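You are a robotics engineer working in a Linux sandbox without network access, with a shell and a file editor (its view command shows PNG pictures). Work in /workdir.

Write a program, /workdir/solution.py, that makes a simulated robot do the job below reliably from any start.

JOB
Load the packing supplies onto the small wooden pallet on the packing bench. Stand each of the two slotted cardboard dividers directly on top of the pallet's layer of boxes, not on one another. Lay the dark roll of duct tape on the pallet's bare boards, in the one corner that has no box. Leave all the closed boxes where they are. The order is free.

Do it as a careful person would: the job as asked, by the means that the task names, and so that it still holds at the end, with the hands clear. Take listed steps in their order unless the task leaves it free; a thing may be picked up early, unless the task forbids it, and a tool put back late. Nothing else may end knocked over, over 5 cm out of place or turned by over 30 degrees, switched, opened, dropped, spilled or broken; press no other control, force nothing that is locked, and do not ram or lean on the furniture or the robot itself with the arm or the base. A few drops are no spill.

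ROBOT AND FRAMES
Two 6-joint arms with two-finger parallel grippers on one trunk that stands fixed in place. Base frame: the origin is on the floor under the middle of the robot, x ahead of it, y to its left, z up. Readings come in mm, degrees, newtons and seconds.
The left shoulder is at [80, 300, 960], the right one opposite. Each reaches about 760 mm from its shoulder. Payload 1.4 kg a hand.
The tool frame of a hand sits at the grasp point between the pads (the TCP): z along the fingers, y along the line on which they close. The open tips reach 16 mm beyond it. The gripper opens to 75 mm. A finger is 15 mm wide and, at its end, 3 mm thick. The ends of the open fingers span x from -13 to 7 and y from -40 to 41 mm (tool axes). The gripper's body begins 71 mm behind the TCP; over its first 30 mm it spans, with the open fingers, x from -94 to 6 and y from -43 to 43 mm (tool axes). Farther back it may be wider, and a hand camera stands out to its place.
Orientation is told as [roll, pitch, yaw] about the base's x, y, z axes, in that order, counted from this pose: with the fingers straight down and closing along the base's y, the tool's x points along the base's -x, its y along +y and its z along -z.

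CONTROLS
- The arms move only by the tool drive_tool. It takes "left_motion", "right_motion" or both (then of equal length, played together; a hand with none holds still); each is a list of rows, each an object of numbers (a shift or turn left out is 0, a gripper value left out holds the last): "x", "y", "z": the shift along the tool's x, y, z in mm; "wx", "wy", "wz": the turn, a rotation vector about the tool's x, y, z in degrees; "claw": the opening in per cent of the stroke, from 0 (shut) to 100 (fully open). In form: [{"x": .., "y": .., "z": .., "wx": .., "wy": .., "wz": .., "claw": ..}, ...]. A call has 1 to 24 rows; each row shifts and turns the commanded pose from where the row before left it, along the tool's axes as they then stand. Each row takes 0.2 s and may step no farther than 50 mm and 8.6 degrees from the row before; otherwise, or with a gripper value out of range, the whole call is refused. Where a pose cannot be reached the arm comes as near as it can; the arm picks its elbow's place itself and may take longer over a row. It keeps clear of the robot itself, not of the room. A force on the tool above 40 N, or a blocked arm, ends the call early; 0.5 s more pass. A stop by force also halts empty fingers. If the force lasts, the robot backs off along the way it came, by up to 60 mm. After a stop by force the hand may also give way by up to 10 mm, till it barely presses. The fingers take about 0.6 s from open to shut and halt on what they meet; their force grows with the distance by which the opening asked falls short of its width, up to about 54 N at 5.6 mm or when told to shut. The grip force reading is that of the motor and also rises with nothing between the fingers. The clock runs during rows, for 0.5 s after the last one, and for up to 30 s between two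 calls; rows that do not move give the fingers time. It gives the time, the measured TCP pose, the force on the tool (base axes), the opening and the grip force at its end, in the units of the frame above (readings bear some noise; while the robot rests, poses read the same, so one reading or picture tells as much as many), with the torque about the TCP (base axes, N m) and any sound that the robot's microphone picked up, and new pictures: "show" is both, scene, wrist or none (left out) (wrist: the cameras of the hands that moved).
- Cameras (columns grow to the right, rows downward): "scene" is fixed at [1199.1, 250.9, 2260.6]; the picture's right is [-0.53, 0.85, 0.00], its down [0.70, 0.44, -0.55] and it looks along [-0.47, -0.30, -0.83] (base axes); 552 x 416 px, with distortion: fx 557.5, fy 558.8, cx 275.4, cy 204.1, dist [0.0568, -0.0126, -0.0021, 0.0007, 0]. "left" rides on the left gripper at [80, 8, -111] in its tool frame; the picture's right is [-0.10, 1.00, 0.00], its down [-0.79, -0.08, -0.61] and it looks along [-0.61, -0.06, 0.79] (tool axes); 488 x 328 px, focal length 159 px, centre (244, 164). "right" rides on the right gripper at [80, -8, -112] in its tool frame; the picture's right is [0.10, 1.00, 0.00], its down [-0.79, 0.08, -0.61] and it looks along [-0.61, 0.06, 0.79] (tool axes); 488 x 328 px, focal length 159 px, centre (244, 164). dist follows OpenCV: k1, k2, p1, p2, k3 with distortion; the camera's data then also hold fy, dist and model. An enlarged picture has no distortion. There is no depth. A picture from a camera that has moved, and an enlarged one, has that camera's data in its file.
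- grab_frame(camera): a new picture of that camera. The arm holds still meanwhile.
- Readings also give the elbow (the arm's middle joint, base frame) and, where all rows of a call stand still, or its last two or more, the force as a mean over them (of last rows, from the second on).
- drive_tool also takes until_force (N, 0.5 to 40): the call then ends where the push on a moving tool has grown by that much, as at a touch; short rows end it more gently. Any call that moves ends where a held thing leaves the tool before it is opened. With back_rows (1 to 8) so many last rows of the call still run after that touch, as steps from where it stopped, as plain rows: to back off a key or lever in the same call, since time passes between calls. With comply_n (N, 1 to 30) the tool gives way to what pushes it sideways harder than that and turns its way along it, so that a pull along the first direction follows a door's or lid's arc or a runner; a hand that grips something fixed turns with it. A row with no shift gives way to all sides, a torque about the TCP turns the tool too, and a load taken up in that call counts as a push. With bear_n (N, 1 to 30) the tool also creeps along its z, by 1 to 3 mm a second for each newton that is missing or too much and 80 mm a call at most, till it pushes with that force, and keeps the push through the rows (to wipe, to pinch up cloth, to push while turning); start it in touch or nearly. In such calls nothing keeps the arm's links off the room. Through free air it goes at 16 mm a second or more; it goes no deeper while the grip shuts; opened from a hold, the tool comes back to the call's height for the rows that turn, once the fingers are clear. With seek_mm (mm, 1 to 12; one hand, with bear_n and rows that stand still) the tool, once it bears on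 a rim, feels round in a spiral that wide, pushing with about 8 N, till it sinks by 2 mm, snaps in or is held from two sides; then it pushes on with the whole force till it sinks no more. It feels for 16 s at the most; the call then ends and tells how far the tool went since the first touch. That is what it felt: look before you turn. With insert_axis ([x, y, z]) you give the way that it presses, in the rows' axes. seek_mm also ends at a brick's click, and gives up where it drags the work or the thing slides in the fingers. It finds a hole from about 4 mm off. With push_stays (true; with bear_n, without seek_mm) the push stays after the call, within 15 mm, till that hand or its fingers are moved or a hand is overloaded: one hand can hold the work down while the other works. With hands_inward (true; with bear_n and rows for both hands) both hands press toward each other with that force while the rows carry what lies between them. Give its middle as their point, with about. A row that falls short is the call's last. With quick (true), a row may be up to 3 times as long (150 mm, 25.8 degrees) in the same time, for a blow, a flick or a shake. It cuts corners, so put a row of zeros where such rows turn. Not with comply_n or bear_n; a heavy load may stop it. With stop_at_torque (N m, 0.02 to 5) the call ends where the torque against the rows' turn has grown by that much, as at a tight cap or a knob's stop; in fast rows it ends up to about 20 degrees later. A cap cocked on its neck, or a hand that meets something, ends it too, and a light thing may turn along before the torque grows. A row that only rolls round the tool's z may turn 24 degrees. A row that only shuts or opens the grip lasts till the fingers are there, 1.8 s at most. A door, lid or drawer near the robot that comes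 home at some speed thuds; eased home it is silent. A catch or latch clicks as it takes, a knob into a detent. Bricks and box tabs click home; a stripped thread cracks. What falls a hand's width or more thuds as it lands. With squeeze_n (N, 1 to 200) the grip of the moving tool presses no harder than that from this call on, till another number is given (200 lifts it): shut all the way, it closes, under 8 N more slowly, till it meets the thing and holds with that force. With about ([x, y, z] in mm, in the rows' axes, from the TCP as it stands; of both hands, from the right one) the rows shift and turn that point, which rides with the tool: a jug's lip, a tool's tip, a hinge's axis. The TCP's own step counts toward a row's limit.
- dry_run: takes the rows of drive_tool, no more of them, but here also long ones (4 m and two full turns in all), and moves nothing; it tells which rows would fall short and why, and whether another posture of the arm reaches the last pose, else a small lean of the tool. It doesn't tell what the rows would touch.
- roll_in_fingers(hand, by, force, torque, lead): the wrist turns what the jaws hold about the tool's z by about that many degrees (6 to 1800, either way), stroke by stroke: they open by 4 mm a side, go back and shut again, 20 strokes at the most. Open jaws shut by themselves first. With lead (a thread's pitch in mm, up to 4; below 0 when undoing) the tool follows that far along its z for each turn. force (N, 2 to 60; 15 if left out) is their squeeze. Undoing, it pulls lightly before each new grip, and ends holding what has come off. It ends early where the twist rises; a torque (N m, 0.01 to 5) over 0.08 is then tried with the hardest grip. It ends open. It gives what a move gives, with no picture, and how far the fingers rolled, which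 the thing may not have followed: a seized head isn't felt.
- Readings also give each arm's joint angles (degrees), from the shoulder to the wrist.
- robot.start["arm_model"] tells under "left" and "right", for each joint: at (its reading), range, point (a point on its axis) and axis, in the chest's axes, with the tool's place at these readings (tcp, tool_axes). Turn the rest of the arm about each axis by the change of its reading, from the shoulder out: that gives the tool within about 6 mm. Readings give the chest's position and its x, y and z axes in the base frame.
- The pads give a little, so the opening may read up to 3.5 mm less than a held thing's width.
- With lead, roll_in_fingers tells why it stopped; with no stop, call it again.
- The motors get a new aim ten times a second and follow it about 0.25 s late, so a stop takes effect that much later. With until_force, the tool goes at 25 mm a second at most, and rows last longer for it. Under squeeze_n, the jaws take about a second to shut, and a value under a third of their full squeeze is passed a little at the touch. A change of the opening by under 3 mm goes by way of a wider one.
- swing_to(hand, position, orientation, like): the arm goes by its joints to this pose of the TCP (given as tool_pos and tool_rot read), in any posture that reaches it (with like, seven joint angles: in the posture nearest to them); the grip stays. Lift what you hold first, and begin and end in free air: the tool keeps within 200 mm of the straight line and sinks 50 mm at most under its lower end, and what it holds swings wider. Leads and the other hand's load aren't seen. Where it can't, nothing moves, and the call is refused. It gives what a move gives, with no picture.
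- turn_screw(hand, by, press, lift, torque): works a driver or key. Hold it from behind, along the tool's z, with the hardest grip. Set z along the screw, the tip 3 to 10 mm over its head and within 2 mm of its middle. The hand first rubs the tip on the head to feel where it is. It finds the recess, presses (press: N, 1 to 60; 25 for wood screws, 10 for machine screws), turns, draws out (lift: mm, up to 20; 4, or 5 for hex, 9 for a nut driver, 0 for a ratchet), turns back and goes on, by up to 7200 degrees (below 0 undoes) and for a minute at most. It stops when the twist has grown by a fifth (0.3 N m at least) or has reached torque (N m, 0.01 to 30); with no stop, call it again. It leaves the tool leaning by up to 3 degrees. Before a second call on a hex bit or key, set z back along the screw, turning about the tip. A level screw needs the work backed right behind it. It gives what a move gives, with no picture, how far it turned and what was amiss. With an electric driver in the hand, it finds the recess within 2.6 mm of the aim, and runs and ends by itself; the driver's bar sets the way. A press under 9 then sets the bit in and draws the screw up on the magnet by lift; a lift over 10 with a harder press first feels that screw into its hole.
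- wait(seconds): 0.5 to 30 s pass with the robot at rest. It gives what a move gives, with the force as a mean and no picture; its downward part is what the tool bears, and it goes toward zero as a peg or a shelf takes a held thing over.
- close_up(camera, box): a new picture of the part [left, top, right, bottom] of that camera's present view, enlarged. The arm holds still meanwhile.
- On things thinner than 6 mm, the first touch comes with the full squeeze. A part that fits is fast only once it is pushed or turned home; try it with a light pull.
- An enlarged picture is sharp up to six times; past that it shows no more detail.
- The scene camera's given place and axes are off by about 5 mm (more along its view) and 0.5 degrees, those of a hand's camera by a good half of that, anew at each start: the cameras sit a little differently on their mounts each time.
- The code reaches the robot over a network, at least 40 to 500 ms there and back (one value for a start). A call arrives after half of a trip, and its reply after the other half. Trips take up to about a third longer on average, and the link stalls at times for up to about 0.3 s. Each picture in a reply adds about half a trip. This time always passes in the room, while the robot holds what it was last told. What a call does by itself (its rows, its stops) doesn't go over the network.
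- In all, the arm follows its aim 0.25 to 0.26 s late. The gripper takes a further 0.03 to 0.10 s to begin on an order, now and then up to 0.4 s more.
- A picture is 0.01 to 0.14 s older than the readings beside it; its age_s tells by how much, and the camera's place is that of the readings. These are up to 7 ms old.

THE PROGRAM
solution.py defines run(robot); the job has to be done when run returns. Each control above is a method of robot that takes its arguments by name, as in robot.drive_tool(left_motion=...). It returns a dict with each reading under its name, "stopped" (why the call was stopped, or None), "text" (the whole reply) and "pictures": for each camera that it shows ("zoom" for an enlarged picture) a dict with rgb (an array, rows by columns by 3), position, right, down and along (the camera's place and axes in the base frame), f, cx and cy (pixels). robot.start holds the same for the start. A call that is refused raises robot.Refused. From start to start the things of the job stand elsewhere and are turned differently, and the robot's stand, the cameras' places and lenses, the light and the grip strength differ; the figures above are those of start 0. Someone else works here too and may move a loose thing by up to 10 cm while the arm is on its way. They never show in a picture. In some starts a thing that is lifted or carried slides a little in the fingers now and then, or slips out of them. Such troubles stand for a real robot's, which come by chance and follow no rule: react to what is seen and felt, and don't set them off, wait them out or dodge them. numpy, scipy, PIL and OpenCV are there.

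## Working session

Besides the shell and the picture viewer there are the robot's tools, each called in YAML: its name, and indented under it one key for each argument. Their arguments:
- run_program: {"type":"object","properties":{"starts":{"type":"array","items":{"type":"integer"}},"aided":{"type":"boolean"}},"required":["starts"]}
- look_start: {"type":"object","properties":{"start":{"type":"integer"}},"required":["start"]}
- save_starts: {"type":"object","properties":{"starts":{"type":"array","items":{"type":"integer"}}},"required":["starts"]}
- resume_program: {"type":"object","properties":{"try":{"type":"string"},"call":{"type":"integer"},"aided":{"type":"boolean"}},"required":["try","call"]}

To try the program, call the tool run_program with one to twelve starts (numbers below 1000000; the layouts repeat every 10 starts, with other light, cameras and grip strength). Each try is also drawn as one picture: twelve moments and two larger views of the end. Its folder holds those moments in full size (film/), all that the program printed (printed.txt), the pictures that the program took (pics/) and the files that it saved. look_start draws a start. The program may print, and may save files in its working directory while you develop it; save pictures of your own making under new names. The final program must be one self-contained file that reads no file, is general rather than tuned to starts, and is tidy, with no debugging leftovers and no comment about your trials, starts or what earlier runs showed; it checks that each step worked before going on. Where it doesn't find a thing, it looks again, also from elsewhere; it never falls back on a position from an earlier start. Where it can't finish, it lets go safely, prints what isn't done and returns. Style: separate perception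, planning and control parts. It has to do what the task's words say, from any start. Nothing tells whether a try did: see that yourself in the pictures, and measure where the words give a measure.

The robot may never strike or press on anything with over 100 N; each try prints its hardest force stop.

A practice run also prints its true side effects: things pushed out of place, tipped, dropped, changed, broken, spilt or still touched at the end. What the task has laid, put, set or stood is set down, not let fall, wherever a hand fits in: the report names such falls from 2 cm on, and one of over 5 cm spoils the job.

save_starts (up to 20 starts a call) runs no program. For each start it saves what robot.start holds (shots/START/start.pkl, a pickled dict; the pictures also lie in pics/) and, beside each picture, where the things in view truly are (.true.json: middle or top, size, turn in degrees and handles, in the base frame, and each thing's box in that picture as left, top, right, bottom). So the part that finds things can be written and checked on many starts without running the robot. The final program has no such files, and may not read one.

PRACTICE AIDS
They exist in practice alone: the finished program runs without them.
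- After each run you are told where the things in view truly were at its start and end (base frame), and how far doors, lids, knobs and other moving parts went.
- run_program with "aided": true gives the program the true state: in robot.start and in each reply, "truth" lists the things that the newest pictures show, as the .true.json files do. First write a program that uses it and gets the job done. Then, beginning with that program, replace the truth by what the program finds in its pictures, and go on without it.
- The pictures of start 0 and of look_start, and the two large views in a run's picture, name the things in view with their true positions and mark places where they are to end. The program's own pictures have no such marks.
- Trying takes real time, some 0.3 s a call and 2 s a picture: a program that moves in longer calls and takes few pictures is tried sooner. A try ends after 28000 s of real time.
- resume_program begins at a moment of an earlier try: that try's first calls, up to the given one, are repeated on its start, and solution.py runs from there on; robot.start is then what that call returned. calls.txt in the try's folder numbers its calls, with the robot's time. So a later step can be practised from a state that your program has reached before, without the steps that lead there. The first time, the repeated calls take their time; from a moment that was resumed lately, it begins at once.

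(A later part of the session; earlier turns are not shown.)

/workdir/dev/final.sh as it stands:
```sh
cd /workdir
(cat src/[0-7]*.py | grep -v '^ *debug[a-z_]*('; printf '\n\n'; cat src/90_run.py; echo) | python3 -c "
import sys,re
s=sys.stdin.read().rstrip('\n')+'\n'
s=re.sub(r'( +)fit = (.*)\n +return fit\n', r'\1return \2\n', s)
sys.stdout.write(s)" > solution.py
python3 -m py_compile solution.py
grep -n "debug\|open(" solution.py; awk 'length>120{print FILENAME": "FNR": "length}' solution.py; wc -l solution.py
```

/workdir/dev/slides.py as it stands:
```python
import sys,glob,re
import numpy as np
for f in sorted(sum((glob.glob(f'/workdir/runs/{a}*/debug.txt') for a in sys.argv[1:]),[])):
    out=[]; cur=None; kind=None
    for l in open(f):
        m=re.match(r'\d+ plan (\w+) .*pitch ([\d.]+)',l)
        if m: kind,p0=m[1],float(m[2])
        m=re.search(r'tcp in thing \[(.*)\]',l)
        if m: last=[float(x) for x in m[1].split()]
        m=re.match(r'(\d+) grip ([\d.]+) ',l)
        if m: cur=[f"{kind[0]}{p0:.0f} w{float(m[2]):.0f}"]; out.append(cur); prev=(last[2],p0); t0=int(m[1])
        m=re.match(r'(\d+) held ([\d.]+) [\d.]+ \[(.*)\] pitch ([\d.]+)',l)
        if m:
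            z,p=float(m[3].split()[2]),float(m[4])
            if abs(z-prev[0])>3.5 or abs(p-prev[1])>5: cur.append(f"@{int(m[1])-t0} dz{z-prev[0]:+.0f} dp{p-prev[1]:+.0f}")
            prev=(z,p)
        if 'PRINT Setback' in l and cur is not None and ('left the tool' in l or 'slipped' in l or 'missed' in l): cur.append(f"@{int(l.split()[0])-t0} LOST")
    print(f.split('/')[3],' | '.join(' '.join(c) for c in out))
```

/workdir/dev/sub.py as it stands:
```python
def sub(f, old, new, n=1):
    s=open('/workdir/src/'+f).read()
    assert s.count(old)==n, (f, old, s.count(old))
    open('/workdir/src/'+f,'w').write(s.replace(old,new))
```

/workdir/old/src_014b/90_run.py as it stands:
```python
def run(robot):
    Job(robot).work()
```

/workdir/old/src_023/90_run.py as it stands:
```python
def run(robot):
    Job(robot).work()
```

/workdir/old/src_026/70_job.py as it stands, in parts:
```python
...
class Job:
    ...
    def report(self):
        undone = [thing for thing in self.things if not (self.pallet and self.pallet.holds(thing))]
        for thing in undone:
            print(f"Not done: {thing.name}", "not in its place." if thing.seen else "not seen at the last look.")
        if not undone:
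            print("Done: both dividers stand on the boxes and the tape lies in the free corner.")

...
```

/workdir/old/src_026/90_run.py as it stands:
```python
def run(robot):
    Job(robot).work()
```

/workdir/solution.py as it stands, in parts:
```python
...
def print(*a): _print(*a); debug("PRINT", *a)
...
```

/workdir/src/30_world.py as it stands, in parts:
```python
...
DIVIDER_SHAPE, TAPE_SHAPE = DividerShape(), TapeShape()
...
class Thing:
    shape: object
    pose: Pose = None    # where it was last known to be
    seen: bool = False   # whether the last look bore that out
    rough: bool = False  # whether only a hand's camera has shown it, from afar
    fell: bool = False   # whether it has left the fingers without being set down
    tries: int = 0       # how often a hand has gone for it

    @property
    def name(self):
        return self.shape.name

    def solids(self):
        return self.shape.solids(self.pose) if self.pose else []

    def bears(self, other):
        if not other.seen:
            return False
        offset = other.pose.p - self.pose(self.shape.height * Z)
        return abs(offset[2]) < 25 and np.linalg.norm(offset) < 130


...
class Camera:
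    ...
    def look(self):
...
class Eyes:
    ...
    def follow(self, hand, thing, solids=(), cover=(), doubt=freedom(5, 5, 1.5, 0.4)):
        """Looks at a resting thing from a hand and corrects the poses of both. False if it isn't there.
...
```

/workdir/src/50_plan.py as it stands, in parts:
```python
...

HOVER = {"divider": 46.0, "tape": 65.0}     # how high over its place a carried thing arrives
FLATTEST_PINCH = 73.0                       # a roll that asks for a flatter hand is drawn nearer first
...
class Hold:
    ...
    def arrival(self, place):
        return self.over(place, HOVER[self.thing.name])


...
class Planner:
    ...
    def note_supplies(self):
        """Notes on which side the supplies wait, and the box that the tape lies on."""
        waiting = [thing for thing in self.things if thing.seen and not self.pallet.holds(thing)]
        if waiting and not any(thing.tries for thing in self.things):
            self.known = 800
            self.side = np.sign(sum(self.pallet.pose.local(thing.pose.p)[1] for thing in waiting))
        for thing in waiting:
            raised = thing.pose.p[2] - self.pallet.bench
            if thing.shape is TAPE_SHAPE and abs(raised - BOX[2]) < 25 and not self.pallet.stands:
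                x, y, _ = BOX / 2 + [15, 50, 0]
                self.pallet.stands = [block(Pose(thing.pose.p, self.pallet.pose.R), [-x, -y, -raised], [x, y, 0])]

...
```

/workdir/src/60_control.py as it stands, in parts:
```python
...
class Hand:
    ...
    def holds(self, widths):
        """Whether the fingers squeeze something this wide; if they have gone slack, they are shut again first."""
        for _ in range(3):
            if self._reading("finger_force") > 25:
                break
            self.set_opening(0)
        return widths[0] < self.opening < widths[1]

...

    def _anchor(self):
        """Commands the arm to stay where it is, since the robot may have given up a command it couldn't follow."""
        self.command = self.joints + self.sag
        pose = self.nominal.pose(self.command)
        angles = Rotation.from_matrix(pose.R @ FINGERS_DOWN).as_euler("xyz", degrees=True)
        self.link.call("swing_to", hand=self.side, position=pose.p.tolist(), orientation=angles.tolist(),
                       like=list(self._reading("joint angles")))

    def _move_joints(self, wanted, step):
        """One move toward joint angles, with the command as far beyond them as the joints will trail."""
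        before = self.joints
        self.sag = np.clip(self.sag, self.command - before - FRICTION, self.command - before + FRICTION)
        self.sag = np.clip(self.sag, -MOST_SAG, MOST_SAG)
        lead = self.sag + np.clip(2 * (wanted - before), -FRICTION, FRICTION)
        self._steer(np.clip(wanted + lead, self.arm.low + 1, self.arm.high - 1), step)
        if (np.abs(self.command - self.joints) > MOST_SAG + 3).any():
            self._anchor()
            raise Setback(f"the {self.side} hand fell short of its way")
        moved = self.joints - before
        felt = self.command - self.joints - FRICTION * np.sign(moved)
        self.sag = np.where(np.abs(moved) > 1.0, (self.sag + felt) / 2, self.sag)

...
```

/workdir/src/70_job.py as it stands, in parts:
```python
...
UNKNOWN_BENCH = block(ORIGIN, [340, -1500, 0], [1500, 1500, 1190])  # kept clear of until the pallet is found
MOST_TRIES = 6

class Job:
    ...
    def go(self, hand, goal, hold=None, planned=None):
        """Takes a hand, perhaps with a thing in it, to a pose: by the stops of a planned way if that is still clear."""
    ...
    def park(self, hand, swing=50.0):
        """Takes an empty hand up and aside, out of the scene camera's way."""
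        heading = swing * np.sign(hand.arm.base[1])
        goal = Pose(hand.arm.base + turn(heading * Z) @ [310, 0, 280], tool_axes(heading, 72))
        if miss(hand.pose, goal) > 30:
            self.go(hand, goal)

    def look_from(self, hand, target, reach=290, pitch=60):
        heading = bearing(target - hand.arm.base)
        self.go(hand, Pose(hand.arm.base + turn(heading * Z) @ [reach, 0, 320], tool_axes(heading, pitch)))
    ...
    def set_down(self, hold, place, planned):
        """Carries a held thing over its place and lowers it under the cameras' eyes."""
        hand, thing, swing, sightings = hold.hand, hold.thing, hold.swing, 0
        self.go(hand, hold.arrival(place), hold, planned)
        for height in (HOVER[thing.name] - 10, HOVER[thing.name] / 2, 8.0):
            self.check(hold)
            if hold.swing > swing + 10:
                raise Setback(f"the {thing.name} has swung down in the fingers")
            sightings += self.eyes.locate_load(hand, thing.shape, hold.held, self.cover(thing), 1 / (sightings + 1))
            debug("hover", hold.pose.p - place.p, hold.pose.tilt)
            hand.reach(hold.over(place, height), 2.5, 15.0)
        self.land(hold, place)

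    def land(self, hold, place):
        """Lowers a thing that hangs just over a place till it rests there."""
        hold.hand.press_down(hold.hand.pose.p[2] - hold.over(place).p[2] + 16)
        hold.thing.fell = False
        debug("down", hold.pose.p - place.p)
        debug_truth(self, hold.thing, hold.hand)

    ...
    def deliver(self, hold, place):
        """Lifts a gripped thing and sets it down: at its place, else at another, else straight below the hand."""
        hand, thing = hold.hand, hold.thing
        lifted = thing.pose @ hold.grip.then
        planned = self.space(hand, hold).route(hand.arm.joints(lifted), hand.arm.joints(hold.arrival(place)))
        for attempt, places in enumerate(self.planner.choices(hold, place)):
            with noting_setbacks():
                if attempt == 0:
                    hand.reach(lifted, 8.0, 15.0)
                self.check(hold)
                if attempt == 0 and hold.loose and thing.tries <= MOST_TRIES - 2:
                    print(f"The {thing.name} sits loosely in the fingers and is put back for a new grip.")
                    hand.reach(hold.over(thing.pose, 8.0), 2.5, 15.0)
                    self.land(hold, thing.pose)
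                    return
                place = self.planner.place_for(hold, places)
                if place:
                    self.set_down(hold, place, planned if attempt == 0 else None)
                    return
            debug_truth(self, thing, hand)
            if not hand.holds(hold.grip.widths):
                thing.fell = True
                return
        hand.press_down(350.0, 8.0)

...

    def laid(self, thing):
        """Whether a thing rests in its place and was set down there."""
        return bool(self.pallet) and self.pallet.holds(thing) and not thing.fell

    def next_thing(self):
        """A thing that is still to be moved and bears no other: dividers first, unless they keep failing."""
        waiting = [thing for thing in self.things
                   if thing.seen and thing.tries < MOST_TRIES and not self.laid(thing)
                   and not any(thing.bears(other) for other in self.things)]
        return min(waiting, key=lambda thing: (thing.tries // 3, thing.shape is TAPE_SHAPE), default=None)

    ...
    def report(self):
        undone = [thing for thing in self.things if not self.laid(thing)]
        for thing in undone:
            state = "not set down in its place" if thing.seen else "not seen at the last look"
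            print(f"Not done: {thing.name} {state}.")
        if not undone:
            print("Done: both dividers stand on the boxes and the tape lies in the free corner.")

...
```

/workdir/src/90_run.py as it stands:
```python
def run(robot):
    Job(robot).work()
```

```bash
cd /workdir && python3 - <<'E'
import sys; sys.path.insert(0,'dev')
from sub import sub
sub('30_world.py','''    fell: bool = False   # whether it has left the fingers without being set down
''','')
sub('70_job.py','''        hold.thing.fell = False
''','')
sub('70_job.py','''                thing.fell = True
''','')
sub('70_job.py','''    def laid(self, thing):
        """Whether a thing rests in its place and was set down there."""
        return bool(self.pallet) and self.pallet.holds(thing) and not thing.fell

''','')
sub('70_job.py','''and not self.laid(thing)
''','''and not self.pallet.holds(thing)
''')
sub('70_job.py','''if not self.laid(thing)]''','''if not (self.pallet and self.pallet.holds(thing))]''')
sub('70_job.py','''            state = "not set down in its place" if thing.seen else "not seen at the last look"
            print(f"Not done: {thing.name} {state}.")
''','''            print(f"Not done: {thing.name}", "not in its place." if thing.seen else "not seen at the last look.")
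''')
sub('70_job.py','MOST_TRIES = 6','MOST_TRIES = 8')
sub('70_job.py','thing.tries <= MOST_TRIES - 2','thing.tries <= MOST_TRIES // 2')
sub('70_job.py','''            self.go(hand, goal)

''','''            self.go(hand, goal)
            hand.anchor(np.zeros(6))

''')
sub('60_control.py','''    def _anchor(self):
        """Commands the arm to stay where it is, since the robot may have given up a command it couldn't follow."""
        self.command = self.joints + self.sag
''','''    def anchor(self, sag):
        """Commands the arm to stay where it is, since the robot may have given up a command it couldn't follow."""
        self.command, self.sag = self.joints + sag, sag
''')
sub('60_control.py','self._anchor()','self.anchor(self.sag)')
sub('50_plan.py','''HOVER = {"divider": 46.0, "tape": 65.0}     # how high''','''HOVER = 46.0                                # how high''')
sub('50_plan.py','HOVER[self.thing.name]','HOVER')
sub('70_job.py','(HOVER[thing.name] - 10, HOVER[thing.name] / 2, 8.0)','(HOVER - 10, HOVER / 2, 8.0)')
E
grep -n "HOVER" src/*.py; python3 dev/t19.py | awk '{print}' | grep -c NONE; python3 dev/t19.py | grep "970\]\|start"
cat > dev/adrift.py <<'E'


_bring0 = Job.bring
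SEEN = set()
def _bring1(self, thing):
    if thing.name not in SEEN:
        SEEN.add(thing.name)
        hand = self.hands[thing.shape is TAPE_SHAPE]
        hand.command = hand.command + np.array([0, 0, 0, 3.0, 2.0, 0])
        print("TEST command put off for", hand.side)
    _bring0(self, thing)
Job.bring = _bring1
E
sh dev/build.sh && cat dev/adrift.py >> solution.py && python3 -m py_compile solution.py
```

```text
src/50_plan.py:5:HOVER = 46.0                                # how high over its place a carried thing arrives
src/50_plan.py:129:        return self.over(place, HOVER)
src/70_job.py:155:        for height in (HOVER - 10, HOVER / 2, 8.0):
1
start 1
  [730, 230, 970] left pitch 66 [ -7.7 -44.   44.9] -> [472. -45. 960.] slack/gap [71.6 37.6] 0.1s
  [700, 190, 970] left pitch 60 [-10.6 -43.4  42.1] -> [472. -45. 960.] slack/gap [72.8 33.7] 0.1s
start 0
  [730, 180, 970] left pitch 68 [-10.9 -43.4  45.8] -> [472. -95. 960.] slack/gap [78.8 37.7] 0.1s
  [700, 140, 970] left pitch 62 [-13.8 -42.5  43.1] -> [472. -95. 960.] slack/gap [73.6 35.1] 0.1s
start 4
  [680, 180, 970] left pitch 56 [-11.4 -43.2  40.1] -> [422. -95. 960.] slack/gap [65.8 31. ] 0.1s
  [650, 140, 970] left pitch 52 [-14.4 -42.4  37.8] -> [422. -95. 960.] slack/gap [58.4 28. ] 0.1s
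start 5
  [780, 180, 970] left pitch 82 [ -9.  -44.1  51.5] -> [522. -95. 960.] slack/gap [58.6 32.8] 0.1s
  [750, 140, 970] left pitch 74 [-12.4 -43.2  48.3] -> [522. -95. 960.] slack/gap [73.3 35.2] 0.1s
```

run_program:
  starts: [144,145,146,147]
  aided: false

```text
start 144: the program ran to its end; ended at 377 s after 272 calls; force stops 0; side effects: none; picture: runs/032_start144/film.png
truly, at the start (base frame, mm): small cardboard divider middle [470.0, 180.0, 1085.0], turned -90.0 degrees; pallet stack top [560.0, -300.0, 1070.0], turned -90.0 degrees; small cardboard divider middle [470.0, 179.0, 935.0], turned -90.0 degrees; duct tape middle [684.0, 214.0, 994.0], turned 73.0 degrees; free pallet corner top [425.0, -100.0, 960.0], turned -90.0 degrees; cardboard box middle [426.0, -498.0, 1015.0], turned -90.0 degrees; cardboard box middle [426.0, -300.0, 1015.0], turned -90.0 degrees; cardboard box middle [560.0, -498.0, 1015.0], turned -90.0 degrees; cardboard box middle [560.0, -300.0, 1015.0], turned -91.0 degrees; small wooden pallet middle [560.0, -300.0, 910.0], turned -90.0 degrees; cardboard box middle [680.0, 180.0, 915.0], turned -90.0 degrees
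truly, at the end (base frame, mm): small cardboard divider middle [559.0, -436.0, 1145.0], turned -90.0 degrees; pallet stack top [560.0, -300.0, 1070.0], turned -90.0 degrees; small cardboard divider middle [616.0, -189.0, 1145.0], turned -76.0 degrees; duct tape middle [427.0, -100.0, 984.0], turned 33.0 degrees; free pallet corner top [425.0, -100.0, 960.0], turned -90.0 degrees; cardboard box middle [426.0, -498.0, 1015.0], turned -90.0 degrees; cardboard box middle [426.0, -300.0, 1015.0], turned -90.0 degrees; cardboard box middle [560.0, -498.0, 1015.0], turned -90.0 degrees; cardboard box middle [560.0, -300.0, 1015.0], turned -91.0 degrees
truly, parts that move: right case flap turns from 0 (shut) to 165 (open) degrees: 125 at the start, 125 to 125 on the way, 125 at the end
TEST command put off for right
Setback: the right hand fell short of its way.
TEST command put off for left
Setback: the left hand fell short of its way.
Done: both dividers stand on the boxes and the tape lies in the free corner.

start 145: the program ran to its end; ended at 506 s after 328 calls; force stops 0; side effects: none; picture: runs/032_start145/film.png
truly, at the start (base frame, mm): small cardboard divider middle [570.0, 180.0, 1085.0], turned -90.0 degrees; pallet stack top [660.0, -300.0, 1070.0], turned -90.0 degrees; small cardboard divider middle [570.0, 179.0, 935.0], turned -90.0 degrees; duct tape middle [776.0, 200.0, 994.0], turned -90.0 degrees; free pallet corner top [525.0, -100.0, 960.0], turned -90.0 degrees; cardboard box middle [526.0, -300.0, 1015.0], turned -90.0 degrees; cardboard box middle [526.0, -498.0, 1015.0], turned -90.0 degrees; small wooden pallet middle [660.0, -300.0, 910.0], turned -90.0 degrees; cardboard box middle [660.0, -300.0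, 1015.0], turned -91.0 degrees; cardboard box middle [780.0, 180.0, 915.0], turned -90.0 degrees; cardboard box middle [660.0, -102.0, 1015.0], turned -90.0 degrees; cardboard box middle [660.0, -498.0, 1015.0], turned -90.0 degrees
truly, at the end (base frame, mm): small cardboard divider middle [666.0, -437.0, 1145.0], turned -89.0 degrees; small cardboard divider middle [722.0, -192.0, 1145.0], turned -75.0 degrees; duct tape middle [527.0, -95.0, 984.0], turned -118.0 degrees; free pallet corner top [525.0, -100.0, 960.0], turned -90.0 degrees; cardboard box middle [526.0, -498.0, 1015.0], turned -90.0 degrees; cardboard box middle [526.0, -300.0, 1015.0], turned -90.0 degrees
truly, parts that move: right case flap turns from 0 (shut) to 165 (open) degrees: 125 at the start, 125 to 125 on the way, 125 at the end
TEST command put off for right
Setback: the right hand fell short of its way.
TEST command put off for left
Setback: the left hand fell short of its way.
Done: both dividers stand on the boxes and the tape lies in the free corner.

start 146: the program ran to its end; ended at 395 s after 300 calls; force stops 0; side effects: none; picture: runs/032_start146/film.png
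truly, at the start (base frame, mm): small cardboard divider middle [520.0, 230.0, 1085.0], turned -90.0 degrees; pallet stack top [610.0, -250.0, 1070.0], turned -90.0 degrees; small cardboard divider middle [520.0, 229.0, 935.0], turned -90.0 degrees; duct tape middle [722.0, 276.0, 994.0], turned -94.0 degrees; free pallet corner top [475.0, -50.0, 960.0], turned -90.0 degrees; cardboard box middle [476.0, -448.0, 1015.0], turned -90.0 degrees; cardboard box middle [476.0, -250.0, 1015.0], turned -90.0 degrees; cardboard box middle [610.0, -448.0, 1015.0], turned -90.0 degrees; cardboard box middle [610.0, -250.0, 1015.0], turned -91.0 degrees; small wooden pallet middle [610.0, -250.0, 910.0], turned -90.0 degrees; cardboard box middle [730.0, 230.0, 915.0], turned -90.0 degrees
truly, at the end (base frame, mm): small cardboard divider middle [614.0, -388.0, 1145.0], turned -90.0 degrees; small cardboard divider middle [652.0, -98.0, 1145.0], turned -90.0 degrees; duct tape middle [475.0, -46.0, 984.0], turned -153.0 degrees; cardboard box middle [476.0, -448.0, 1015.0], turned -90.0 degrees; cardboard box middle [476.0, -250.0, 1015.0], turned -90.0 degrees; cardboard box middle [610.0, -448.0, 1015.0], turned -90.0 degrees
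truly, parts that move: right case flap turns from 0 (shut) to 165 (open) degrees: 125 at the start, 125 to 125 on the way, 125 at the end
TEST command put off for right
Setback: the right hand fell short of its way.
TEST command put off for left
Setback: the left hand fell short of its way.
Setback: the left hand was stopped: stopped in row 1 (left hand): the held thing left the tool; the commanded pose is now the measured one.
Setback: the left hand fell short of its way.
Done: both dividers stand on the boxes and the tape lies in the free corner.

start 147: the program ran to its end; ended at 364 s after 269 calls; force stops 0; side effects: none; picture: runs/032_start147/film.png
truly, at the start (base frame, mm): small cardboard divider middle [520.0, 230.0, 1085.0], turned -90.0 degrees; pallet stack top [610.0, -250.0, 1070.0], turned -90.0 degrees; small cardboard divider middle [520.0, 229.0, 935.0], turned -90.0 degrees; duct tape middle [716.0, 182.0, 994.0], turned -91.0 degrees; free pallet corner top [475.0, -50.0, 960.0], turned -90.0 degrees; cardboard box middle [476.0, -448.0, 1015.0], turned -90.0 degrees; cardboard box middle [476.0, -250.0, 1015.0], turned -90.0 degrees; cardboard box middle [610.0, -448.0, 1015.0], turned -90.0 degrees; cardboard box middle [610.0, -250.0, 1015.0], turned -91.0 degrees; small wooden pallet middle [610.0, -250.0, 910.0], turned -90.0 degrees; cardboard box middle [730.0, 230.0, 915.0], turned -90.0 degrees
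truly, at the end (base frame, mm): small cardboard divider middle [616.0, -390.0, 1145.0], turned -90.0 degrees; small cardboard divider middle [673.0, -140.0, 1145.0], turned -76.0 degrees; duct tape middle [478.0, -47.0, 984.0], turned -116.0 degrees; free pallet corner top [475.0, -50.0, 960.0], turned -90.0 degrees; cardboard box middle [476.0, -448.0, 1015.0], turned -90.0 degrees; cardboard box middle [476.0, -250.0, 1015.0], turned -90.0 degrees; cardboard box middle [610.0, -448.0, 1015.0], turned -90.0 degrees
TEST command put off for right
Setback: the right hand fell short of its way.
TEST command put off for left
Setback: the left hand fell short of its way.
Done: both dividers stand on the boxes and the tape lies in the free corner.
```

```bash
cd /workdir; python3 dev/slides.py 032; awk '/put off for left/{f=1} f' runs/032_start146/debug.txt | grep "plan\|grip \|held\|PRINT\|down\|route\|survey" | cut -c1-170; t0=$(grep "left the tool" runs/032_start146/debug.txt | head -1 | cut -d' ' -f1); awk -v t=$t0 '$1>t-12' runs/032_start146/moves.txt | sed 's/F \[[^]]*\] //' | cut -c1-200 | head -22
```

```text
032_start144 d80 w1 | d75 w1 | t54 w22
032_start145 d95 w1 | d90 w1 | t70 w0 | t72 w21 @6 dz+5 dp-4 @15 dz+7 dp+1
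032_start146 d95 w1 @18 dz+5 dp+8 | d80 w1 | t64 w21 @8 LOST | t66 w22 @15 dz+6 dp-18
032_start147 d95 w1 | d80 w1 @29 dz+14 dp+8 | t64 w23
234 PRINT TEST command put off for left
234 plan tape [721.3 280.8 966.6] left [ -4.4 -44.5  43.1] pitch 62.00 [474.9 -40.2 957.5] -34.59
239 route left [ 380.  466. 1214.] [ 643.  249. 1105.]
245 plan tape [729.6 278.9 971.3] left [ -4.1 -44.5  44.9] pitch 66.00 [474.9 -40.2 957.5] -34.59
247 route left [ 652.  247. 1112.]
256 PRINT Setback: the left hand fell short of its way.
256 route left [ 527.  346. 1197.] [ 259.  537. 1240.]
262 survey divider True [ 617.7 -386.4 1065.5] 1; divider True [ 653.8  -95.6 1065.6] 1; tape True [721.3 280.8 966.6] -1;
262 plan tape [721.3 280.8 966.6] left [ -4.  -44.5  43.1] pitch 62.00 [474.9 -40.2 957.5] -34.59
266 route left [ 389.  456. 1211.] [ 643.  249. 1105.]
272 plan tape [728.6 280.1 970.7] left [ -3.7 -44.5  44. ] pitch 64.00 [474.9 -40.2 957.5] -34.59
275 route left [ 651.  248. 1110.]
291 grip miss [-2.  -0.5  1.5] [0.4 0.8 0.4] thing [732.2 279.7 973.8]
294 grip 21.30 57.60
302 PRINT Setback: the left hand was stopped: stopped in row 1 (left hand): the held thing left the tool; the commanded pose is now the measured one.
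307 route left [ 571.  338. 1184.] [ 259.  537. 1240.]
314 survey divider True [ 617.8 -386.2 1065.6] 1; divider True [ 653.8  -95.5 1065.6] 1; tape True [726.9 274.4 967.2] -2;
314 plan tape [726.9 274.4 967.2] left [ -3.2 -44.6  44. ] pitch 64.00 [474.9 -40.2 957.5] -34.59
318 route left [ 388.  452. 1201.] [ 648.  243. 1106.]
324 plan tape [734.  273.9 970.5] left [ -2.9 -44.6  44.9] pitch 66.00 [474.9 -40.2 957.5] -34.59
326 route left [ 656.  243. 1111.]
344 grip miss [-1.1 -1.7 -1.6] [0.7 0.7 0.2] thing [737.5 273.7 973.5]
347 grip 21.80 56.80
353 held 21.40 2.41 [ -9.6 -46.   44.2] pitch 63.01 swing 0
353 route left [ 485.  123. 1021.] [ 423.   34. 1054.] [ 436.  -28. 1037.] [ 438.  -70. 1048.]
362 held 18.90 18.39 [-13.6 -48.4  50.6] pitch 44.77 swing 0
368 held 18.90 0.21 [-13.6 -48.3  50.8] pitch 45.39 swing 0
371 held 18.90 0.27 [-13.8 -48.5  51.2] pitch 45.32 swing 0
380 down [ 2.6 -4.   1.5]
383 PRINT Setback: the left hand fell short of its way.
383 route left [ 421.  108. 1118.] [ 259.  537. 1240.]
392 survey divider True [ 617.8 -386.2 1065.6] 1; divider True [ 653.8  -95.6 1065.6] 1; tape True [475.8 -43.8 956.4] -40;
392 PRINT Done: both dividers stand on the boxes and the tape lies in the free corner.
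291.1 left n4 true [ 725.4  234.9 1018.9] aim [ 725.7  234.1 1016.4] op 58.0 ff 0.1 q [4.3, 53.06, 40.64, 24.94, 82.63, -4.83] lead [0.21, 0.31, -0.2, 0.15, 0.52, -0.1]  []
293.9 left n1 true [ 725.7  234.8 1021.4] aim [ 726.   234.  1016.6] op 21.3 ff 57.6 q [4.3, 53.27, 39.72, 25.65, 82.61, -4.78] lead [0.21, 0.1, 0.72, -0.57, 0.53, -0.14]  []
297.2 left n4 true [ 723.7  237.5 1023.1] aim [ 722.   236.9 1036.2] op 21.3 ff 57.2 q [4.06, 53.17, 39.12, 26.87, 82.57, -4.69] lead [0.02, -0.91, -0.64, 0.62, -0.19, -0.05]  []
298.6 left n4 true [ 716.5  235.9 1025.4] aim [ 717.9  235.9 1058.9] op 21.3 ff 56.8 q [4.11, 53.33, 36.78, 31.02, 82.01, -4.69] lead [-0.07, -2.29, -0.35, -1.58, -0.32, -0.28]  []
299.9 left n3 true [ 715.   235.9 1037.6] aim [ 719.6  236.7 1074.7] op 21.3 ff 57.2 q [4.04, 51.84, 37.67, 30.32, 81.68, -4.7] lead [-0.1, -2.17, -0.3, -3.1, -0.11, -0.4]  []
301.0 left n2 true [ 723.8  233.6 1051.6] aim [ 725.8  236.5 1074.1] op 3.4 ff 0.0 q [4.02, 51.62, 37.84, 26.57, 81.08, -4.63] lead [-0.29, -1.31, -0.26, -1.61, -0.2, -0.34]  []
302.1 left n1 true [ 725.1  233.6 1054.6] aim [ 725.1  233.6 1054.6] op 0.0 ff 43.8 q [4.0, 51.69, 37.5, 26.23, 81.03, -4.62] lead [0.0, 0.0, 0.0, 0.0, 0.0, 0.0] stopped in row 1 (left hand): the held
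303.4 left n1 true [ 725.6  233.4 1054.5] aim [ 725.1  233.6 1054.6] op 49.7 ff 0.1 q [4.03, 51.74, 37.5, 26.07, 81.08, -4.72] lead [-0.03, -0.06, -0.0, 0.17, -0.05, 0.09]  []
304.6 left n3 true [ 722.4  234.  1080.5] aim [ 723.4  232.7 1081.9] op 49.7 ff 0.1 q [3.96, 55.72, 23.75, 35.86, 80.9, -4.67] lead [0.08, 0.78, -1.62, 0.55, -0.08, 0.08]  []
305.9 left n3 true [ 708.5  236.  1103.4] aim [ 705.4  237.9 1108.2] op 49.7 ff 0.1 q [3.9, 47.95, 34.21, 31.43, 80.97, -4.71] lead [-0.25, -0.6, -0.14, 0.79, -0.47, -0.29]  []
306.9 left n2 true [ 703.5  236.6 1093.6] aim [ 701.3  236.2 1094.4] op 49.7 ff 0.1 q [4.15, 47.62, 35.22, 32.99, 81.93, -5.19] lead [0.13, 0.43, -1.56, 1.82, 0.26, -0.14]  []
309.7 left n8 true [ 568.5  338.4 1187.4] aim [ 564.2  339.1 1189.2] op 49.7 ff 0.1 q [-8.63, 16.83, 59.79, 40.67, 72.82, -9.74] lead [-0.18, -0.41, -0.28, 1.09, -0.21, -0.39]  []
313.8 left n17 true [ 255.3  534.1 1239.9] aim [ 254.4  534.2 1239.1] op 49.7 ff 0.1 q [-50.73, -26.38, 90.15, 45.74, 86.55, -2.22] lead [0.12, 0.26, -0.45, 0.7, 0.46, -0.04]  []
317.7 left n1 true [ 255.5  533.8 1239.7] aim [ 255.3  534.1 1239.9] op 57.6 ff 0.1 q [-50.91, -26.4, 90.18, 45.74, 86.08, -2.28] lead [0.18, 0.02, -0.03, -0.01, 0.47, 0.06]  []
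320.1 left n7 true [ 388.   452.2 1197.7] aim [ 389.4  453.1 1198. ] op 57.6 ff 0.0 q [-23.7, -13.02, 85.26, 46.84, 90.86, -0.2] lead [0.03, 0.54, -0.63, 0.29, 0.22, 0.18]  []
323.9 left n15 true [ 650.5  245.3 1106.3] aim [ 652.   241.8 1106.7] op 57.6 ff 0.1 q [3.49, 31.54, 57.81, 28.19, 81.19, -4.94] lead [0.4, -0.06, 0.48, -1.03, 0.16, -0.36]  []
326.5 left n1 true [ 647.5  243.4 1106.9] aim [ 648.9  240.  1106.9] op 57.6 ff 0.1 q [3.5, 31.6, 57.66, 28.29, 81.2, -4.93] lead [0.39, -0.11, 0.64, -1.13, 0.15, -0.36]  []
327.3 left n1 true [ 656.3  243.3 1111.2] aim [ 659.   241.3 1109.8] op 57.6 ff 0.0 q [3.52, 32.25, 57.47, 25.56, 81.44, -5.01] lead [0.21, 0.22, 0.4, -1.15, 0.08, -0.24]  []
330.3 left n3 true [ 673.8  238.1 1094.5] aim [ 677.6  236.4 1093.8] op 57.6 ff 0.0 q [3.91, 36.32, 55.0, 23.83, 81.63, -5.04] lead [0.21, 0.37, 0.23, -1.43, 0.39, 0.3]  []
331.5 left n3 true [ 692.7  236.2 1075. ] aim [ 696.1  234.4 1073.3] op 57.6 ff 0.1 q [3.99, 40.79, 52.47, 21.58, 81.92, -4.69] lead [0.15, 0.6, -0.22, -0.86, 0.11, 0.26]  []
332.9 left n3 true [ 711.8  230.4 1056.3] aim [ 713.5  228.3 1052.4] op 57.6 ff 0.1 q [4.37, 46.2, 47.72, 20.72, 81.97, -4.58] lead [0.12, 0.55, -0.15, -0.32, -0.13, 0.18]  []
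335.7 left n3 true [ 723.2  230.2 1049.3] aim [ 723.8  227.1 1043.2] op 57.6 ff 0.1 q [4.47, 49.86, 42.36, 22.54, 81.67, -4.6] lead [0.28, 0.57, -0.03, -0.03, 0.03, -0.16]  []
```

save_starts:
  starts: [117]

```text
shots/117: start.pkl, pics/000_scene.true.json, pics/000_right.true.json, pics/000_left.true.json
```

```bash
cd /workdir && ls && ls src dev && sh dev/final.sh && wc -l solution.py && grep -n -i "debug\|harness\|adrift\|truth" solution.py | head
```

```text
__pycache__
debug.txt
dev
old
pics
runs
shots
solution.py
src
start0
dev:
adrift.py
base0.py
build.sh
devlib.py
drop.py
e1.py
e2.py
e3.py
e4.py
ends.png
ends.py
final.sh
harness.py
harness55.py
kin.py
m0.png
m1.png
m117.png
m2.png
mont.py
slides.py
sub.py
t1.py
t10.py
t11.py
t12.py
t13.py
t14.py
t15.py
t16.py
t17.py
t18.py
t19.py
t2.py
t3.py
t4.py
t5.py
t6.py
t7.py
t8.py
t9.py
v.png

src:
10_geometry.py
20_vision.py
30_world.py
40_arm.py
50_plan.py
60_control.py
70_job.py
85_debug.py
90_run.py
1691 solution.py
1691 solution.py
```

```bash
cd /workdir && sed -n '/^3[6-9][0-9]/p' runs/032_start146/moves.txt | head -60; ls runs | tail -20
```

```text
360.4 left n3 true [ 434.1  -28.8 1032.4] aim [ 443.2  -34.9 1058.7] op 19.8 ff 56.5 F [-4.0, 4.1, -4.2] q [40.91, 8.56, 105.47, 2.88, 86.88, -2.81] lead [-0.01, -0.55, -1.19, -3.41, 0.29, -0.62]  []
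361.5 left n2 true [ 437.8  -68.8 1048.4] aim [ 445.   -75.1 1069.7] op 18.9 ff 56.8 F [-6.9, 6.4, -6.3] q [44.27, 15.08, 93.09, 9.99, 88.01, -2.95] lead [0.06, -0.08, -1.71, -2.04, 0.25, -0.63]  []
364.9 left n2 true [ 430.1  -72.1 1043.7] aim [ 437.6  -77.8 1063.2] op 18.9 ff 57.1 F [-7.3, 6.7, -6.0] q [44.12, 17.79, 86.37, 18.11, 88.37, -2.56] lead [0.09, -0.14, -1.6, -1.86, 0.71, -0.23]  []
366.0 left n2 true [ 430.5  -71.5 1044.6] aim [ 438.4  -77.1 1061.8] op 18.9 ff 56.2 F [-3.6, 3.5, -3.5] q [44.34, 20.9, 79.0, 26.86, 89.47, -1.9] lead [0.05, -0.07, -1.48, -1.88, 0.72, -0.29]  []
367.0 left n2 true [ 433.1  -70.  1045.2] aim [ 442.3  -73.8 1060.4] op 18.9 ff 56.5 F [-5.7, 4.5, -6.6] q [44.1, 24.8, 70.69, 35.68, 89.8, -1.58] lead [-0.09, -0.21, -1.01, -2.17, 1.07, -0.05]  []
368.1 left n2 true [ 435.6  -69.1 1045.2] aim [ 442.1  -74.2 1059.2] op 18.9 ff 56.8 F [0.6, 0.5, -2.1] q [44.27, 28.91, 62.58, 43.48, 91.45, -0.66] lead [0.02, 0.02, -1.62, -1.22, 0.4, -0.2]  []
371.4 left n1 true [ 434.7  -68.5 1030.6] aim [ 440.3  -72.2 1054.9] op 18.9 ff 57.6 F [4.5, -4.5, 0.2] q [44.3, 28.4, 66.39, 40.67, 91.19, -0.93] lead [-0.08, -1.86, -0.17, -2.61, 0.11, -0.63]  []
375.3 left n3 true [ 433.5  -69.7 1017.5] aim [ 438.3  -73.9 1041.1] op 18.9 ff 57.4 F [4.2, -5.2, -0.1] q [44.35, 28.19, 69.57, 37.91, 90.73, -0.9] lead [0.09, -2.35, 0.89, -3.5, 0.31, -0.49]  []
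376.1 left n1 true [ 433.4  -70.2 1014.8] aim [ 438.3  -74.  1038.1] op 18.9 ff 57.2 F [6.0, -4.5, -0.2] q [44.39, 28.11, 70.33, 37.12, 90.69, -0.94] lead [0.04, -2.34, 0.9, -3.42, 0.35, -0.45]  []
377.0 left n1 true [ 433.3  -70.1 1010.7] aim [ 438.4  -74.  1035.1] op 18.9 ff 56.9 F [5.4, -4.5, 0.0] q [44.4, 28.01, 71.42, 36.14, 90.77, -0.86] lead [0.04, -2.28, 0.57, -3.14, 0.27, -0.53]  []
377.9 left n1 true [ 433.7  -70.8 1010.3] aim [ 438.4  -74.1 1032.1] op 18.9 ff 56.7 F [5.3, -4.8, -0.7] q [44.42, 27.84, 71.99, 35.34, 90.7, -0.91] lead [0.02, -2.15, 0.74, -3.05, 0.34, -0.47]  []
378.8 left n1 true [ 433.5  -70.7 1010.6] aim [ 438.5  -74.1 1029.1] op 18.9 ff 56.7 F [4.7, -4.8, 1.6] q [44.45, 27.44, 72.74, 34.59, 90.82, -0.88] lead [-0.01, -1.78, 0.72, -2.99, 0.22, -0.5]  []
379.6 left n1 true [ 434.1  -71.  1010.6] aim [ 438.5  -74.2 1026.1] op 18.9 ff 57.3 F [5.1, -5.3, 1.1] q [44.43, 27.16, 73.41, 33.7, 90.8, -0.89] lead [0.01, -1.52, 0.76, -2.8, 0.24, -0.49]  []
380.4 left n1 true [ 435.   -71.8 1009.9] aim [ 438.6  -74.3 1023.1] op 18.9 ff 57.8 F [4.3, -3.5, 1.4] q [44.47, 27.11, 73.87, 32.89, 90.94, -0.93] lead [-0.03, -1.48, 1.0, -2.67, 0.1, -0.46]  []
382.3 left n1 true [ 435.1  -71.3 1009.4] aim [ 438.6  -74.3 1023.1] op 49.8 ff 0.1 F [0.9, 0.4, 0.0] q [44.4, 27.21, 73.72, 33.14, 90.87, -0.91] lead [0.04, -1.59, 1.16, -2.92, 0.17, -0.47]  []
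383.4 left n2 true [ 439.9  -75.2 1044.4] aim [ 439.8  -74.8 1040.4] op 49.8 ff 0.0 F [-6.2, 4.7, -3.3] q [44.3, 29.99, 61.51, 42.77, 90.8, -0.98] lead [0.2, -2.93, 6.85, -6.59, 0.63, -0.33]  []
387.1 left n9 true [ 420.2  109.6 1125.1] aim [ 416.8  112.4 1123.7] op 49.8 ff 0.0 F [3.7, -3.1, 3.3] q [26.59, 3.17, 77.37, 52.11, 86.21, -5.97] lead [-0.12, -0.81, 1.0, 0.08, -0.04, -0.21]  []
392.1 left n22 true [ 254.1  535.7 1241.1] aim [ 255.4  535.5 1242.2] op 49.8 ff 0.2 F [2.1, -1.2, 3.0] q [-51.92, -26.29, 89.2, 44.63, 86.61, -2.79] lead [0.09, 0.13, -0.21, -0.07, -0.16, 0.28]  []
029_start129
029_start130
029_start131
030_start6
031_start132
031_start133
031_start134
031_start135
031_start136
031_start137
031_start138
031_start139
031_start140
031_start141
031_start142
031_start143
032_start144
032_start145
032_start146
032_start147
```

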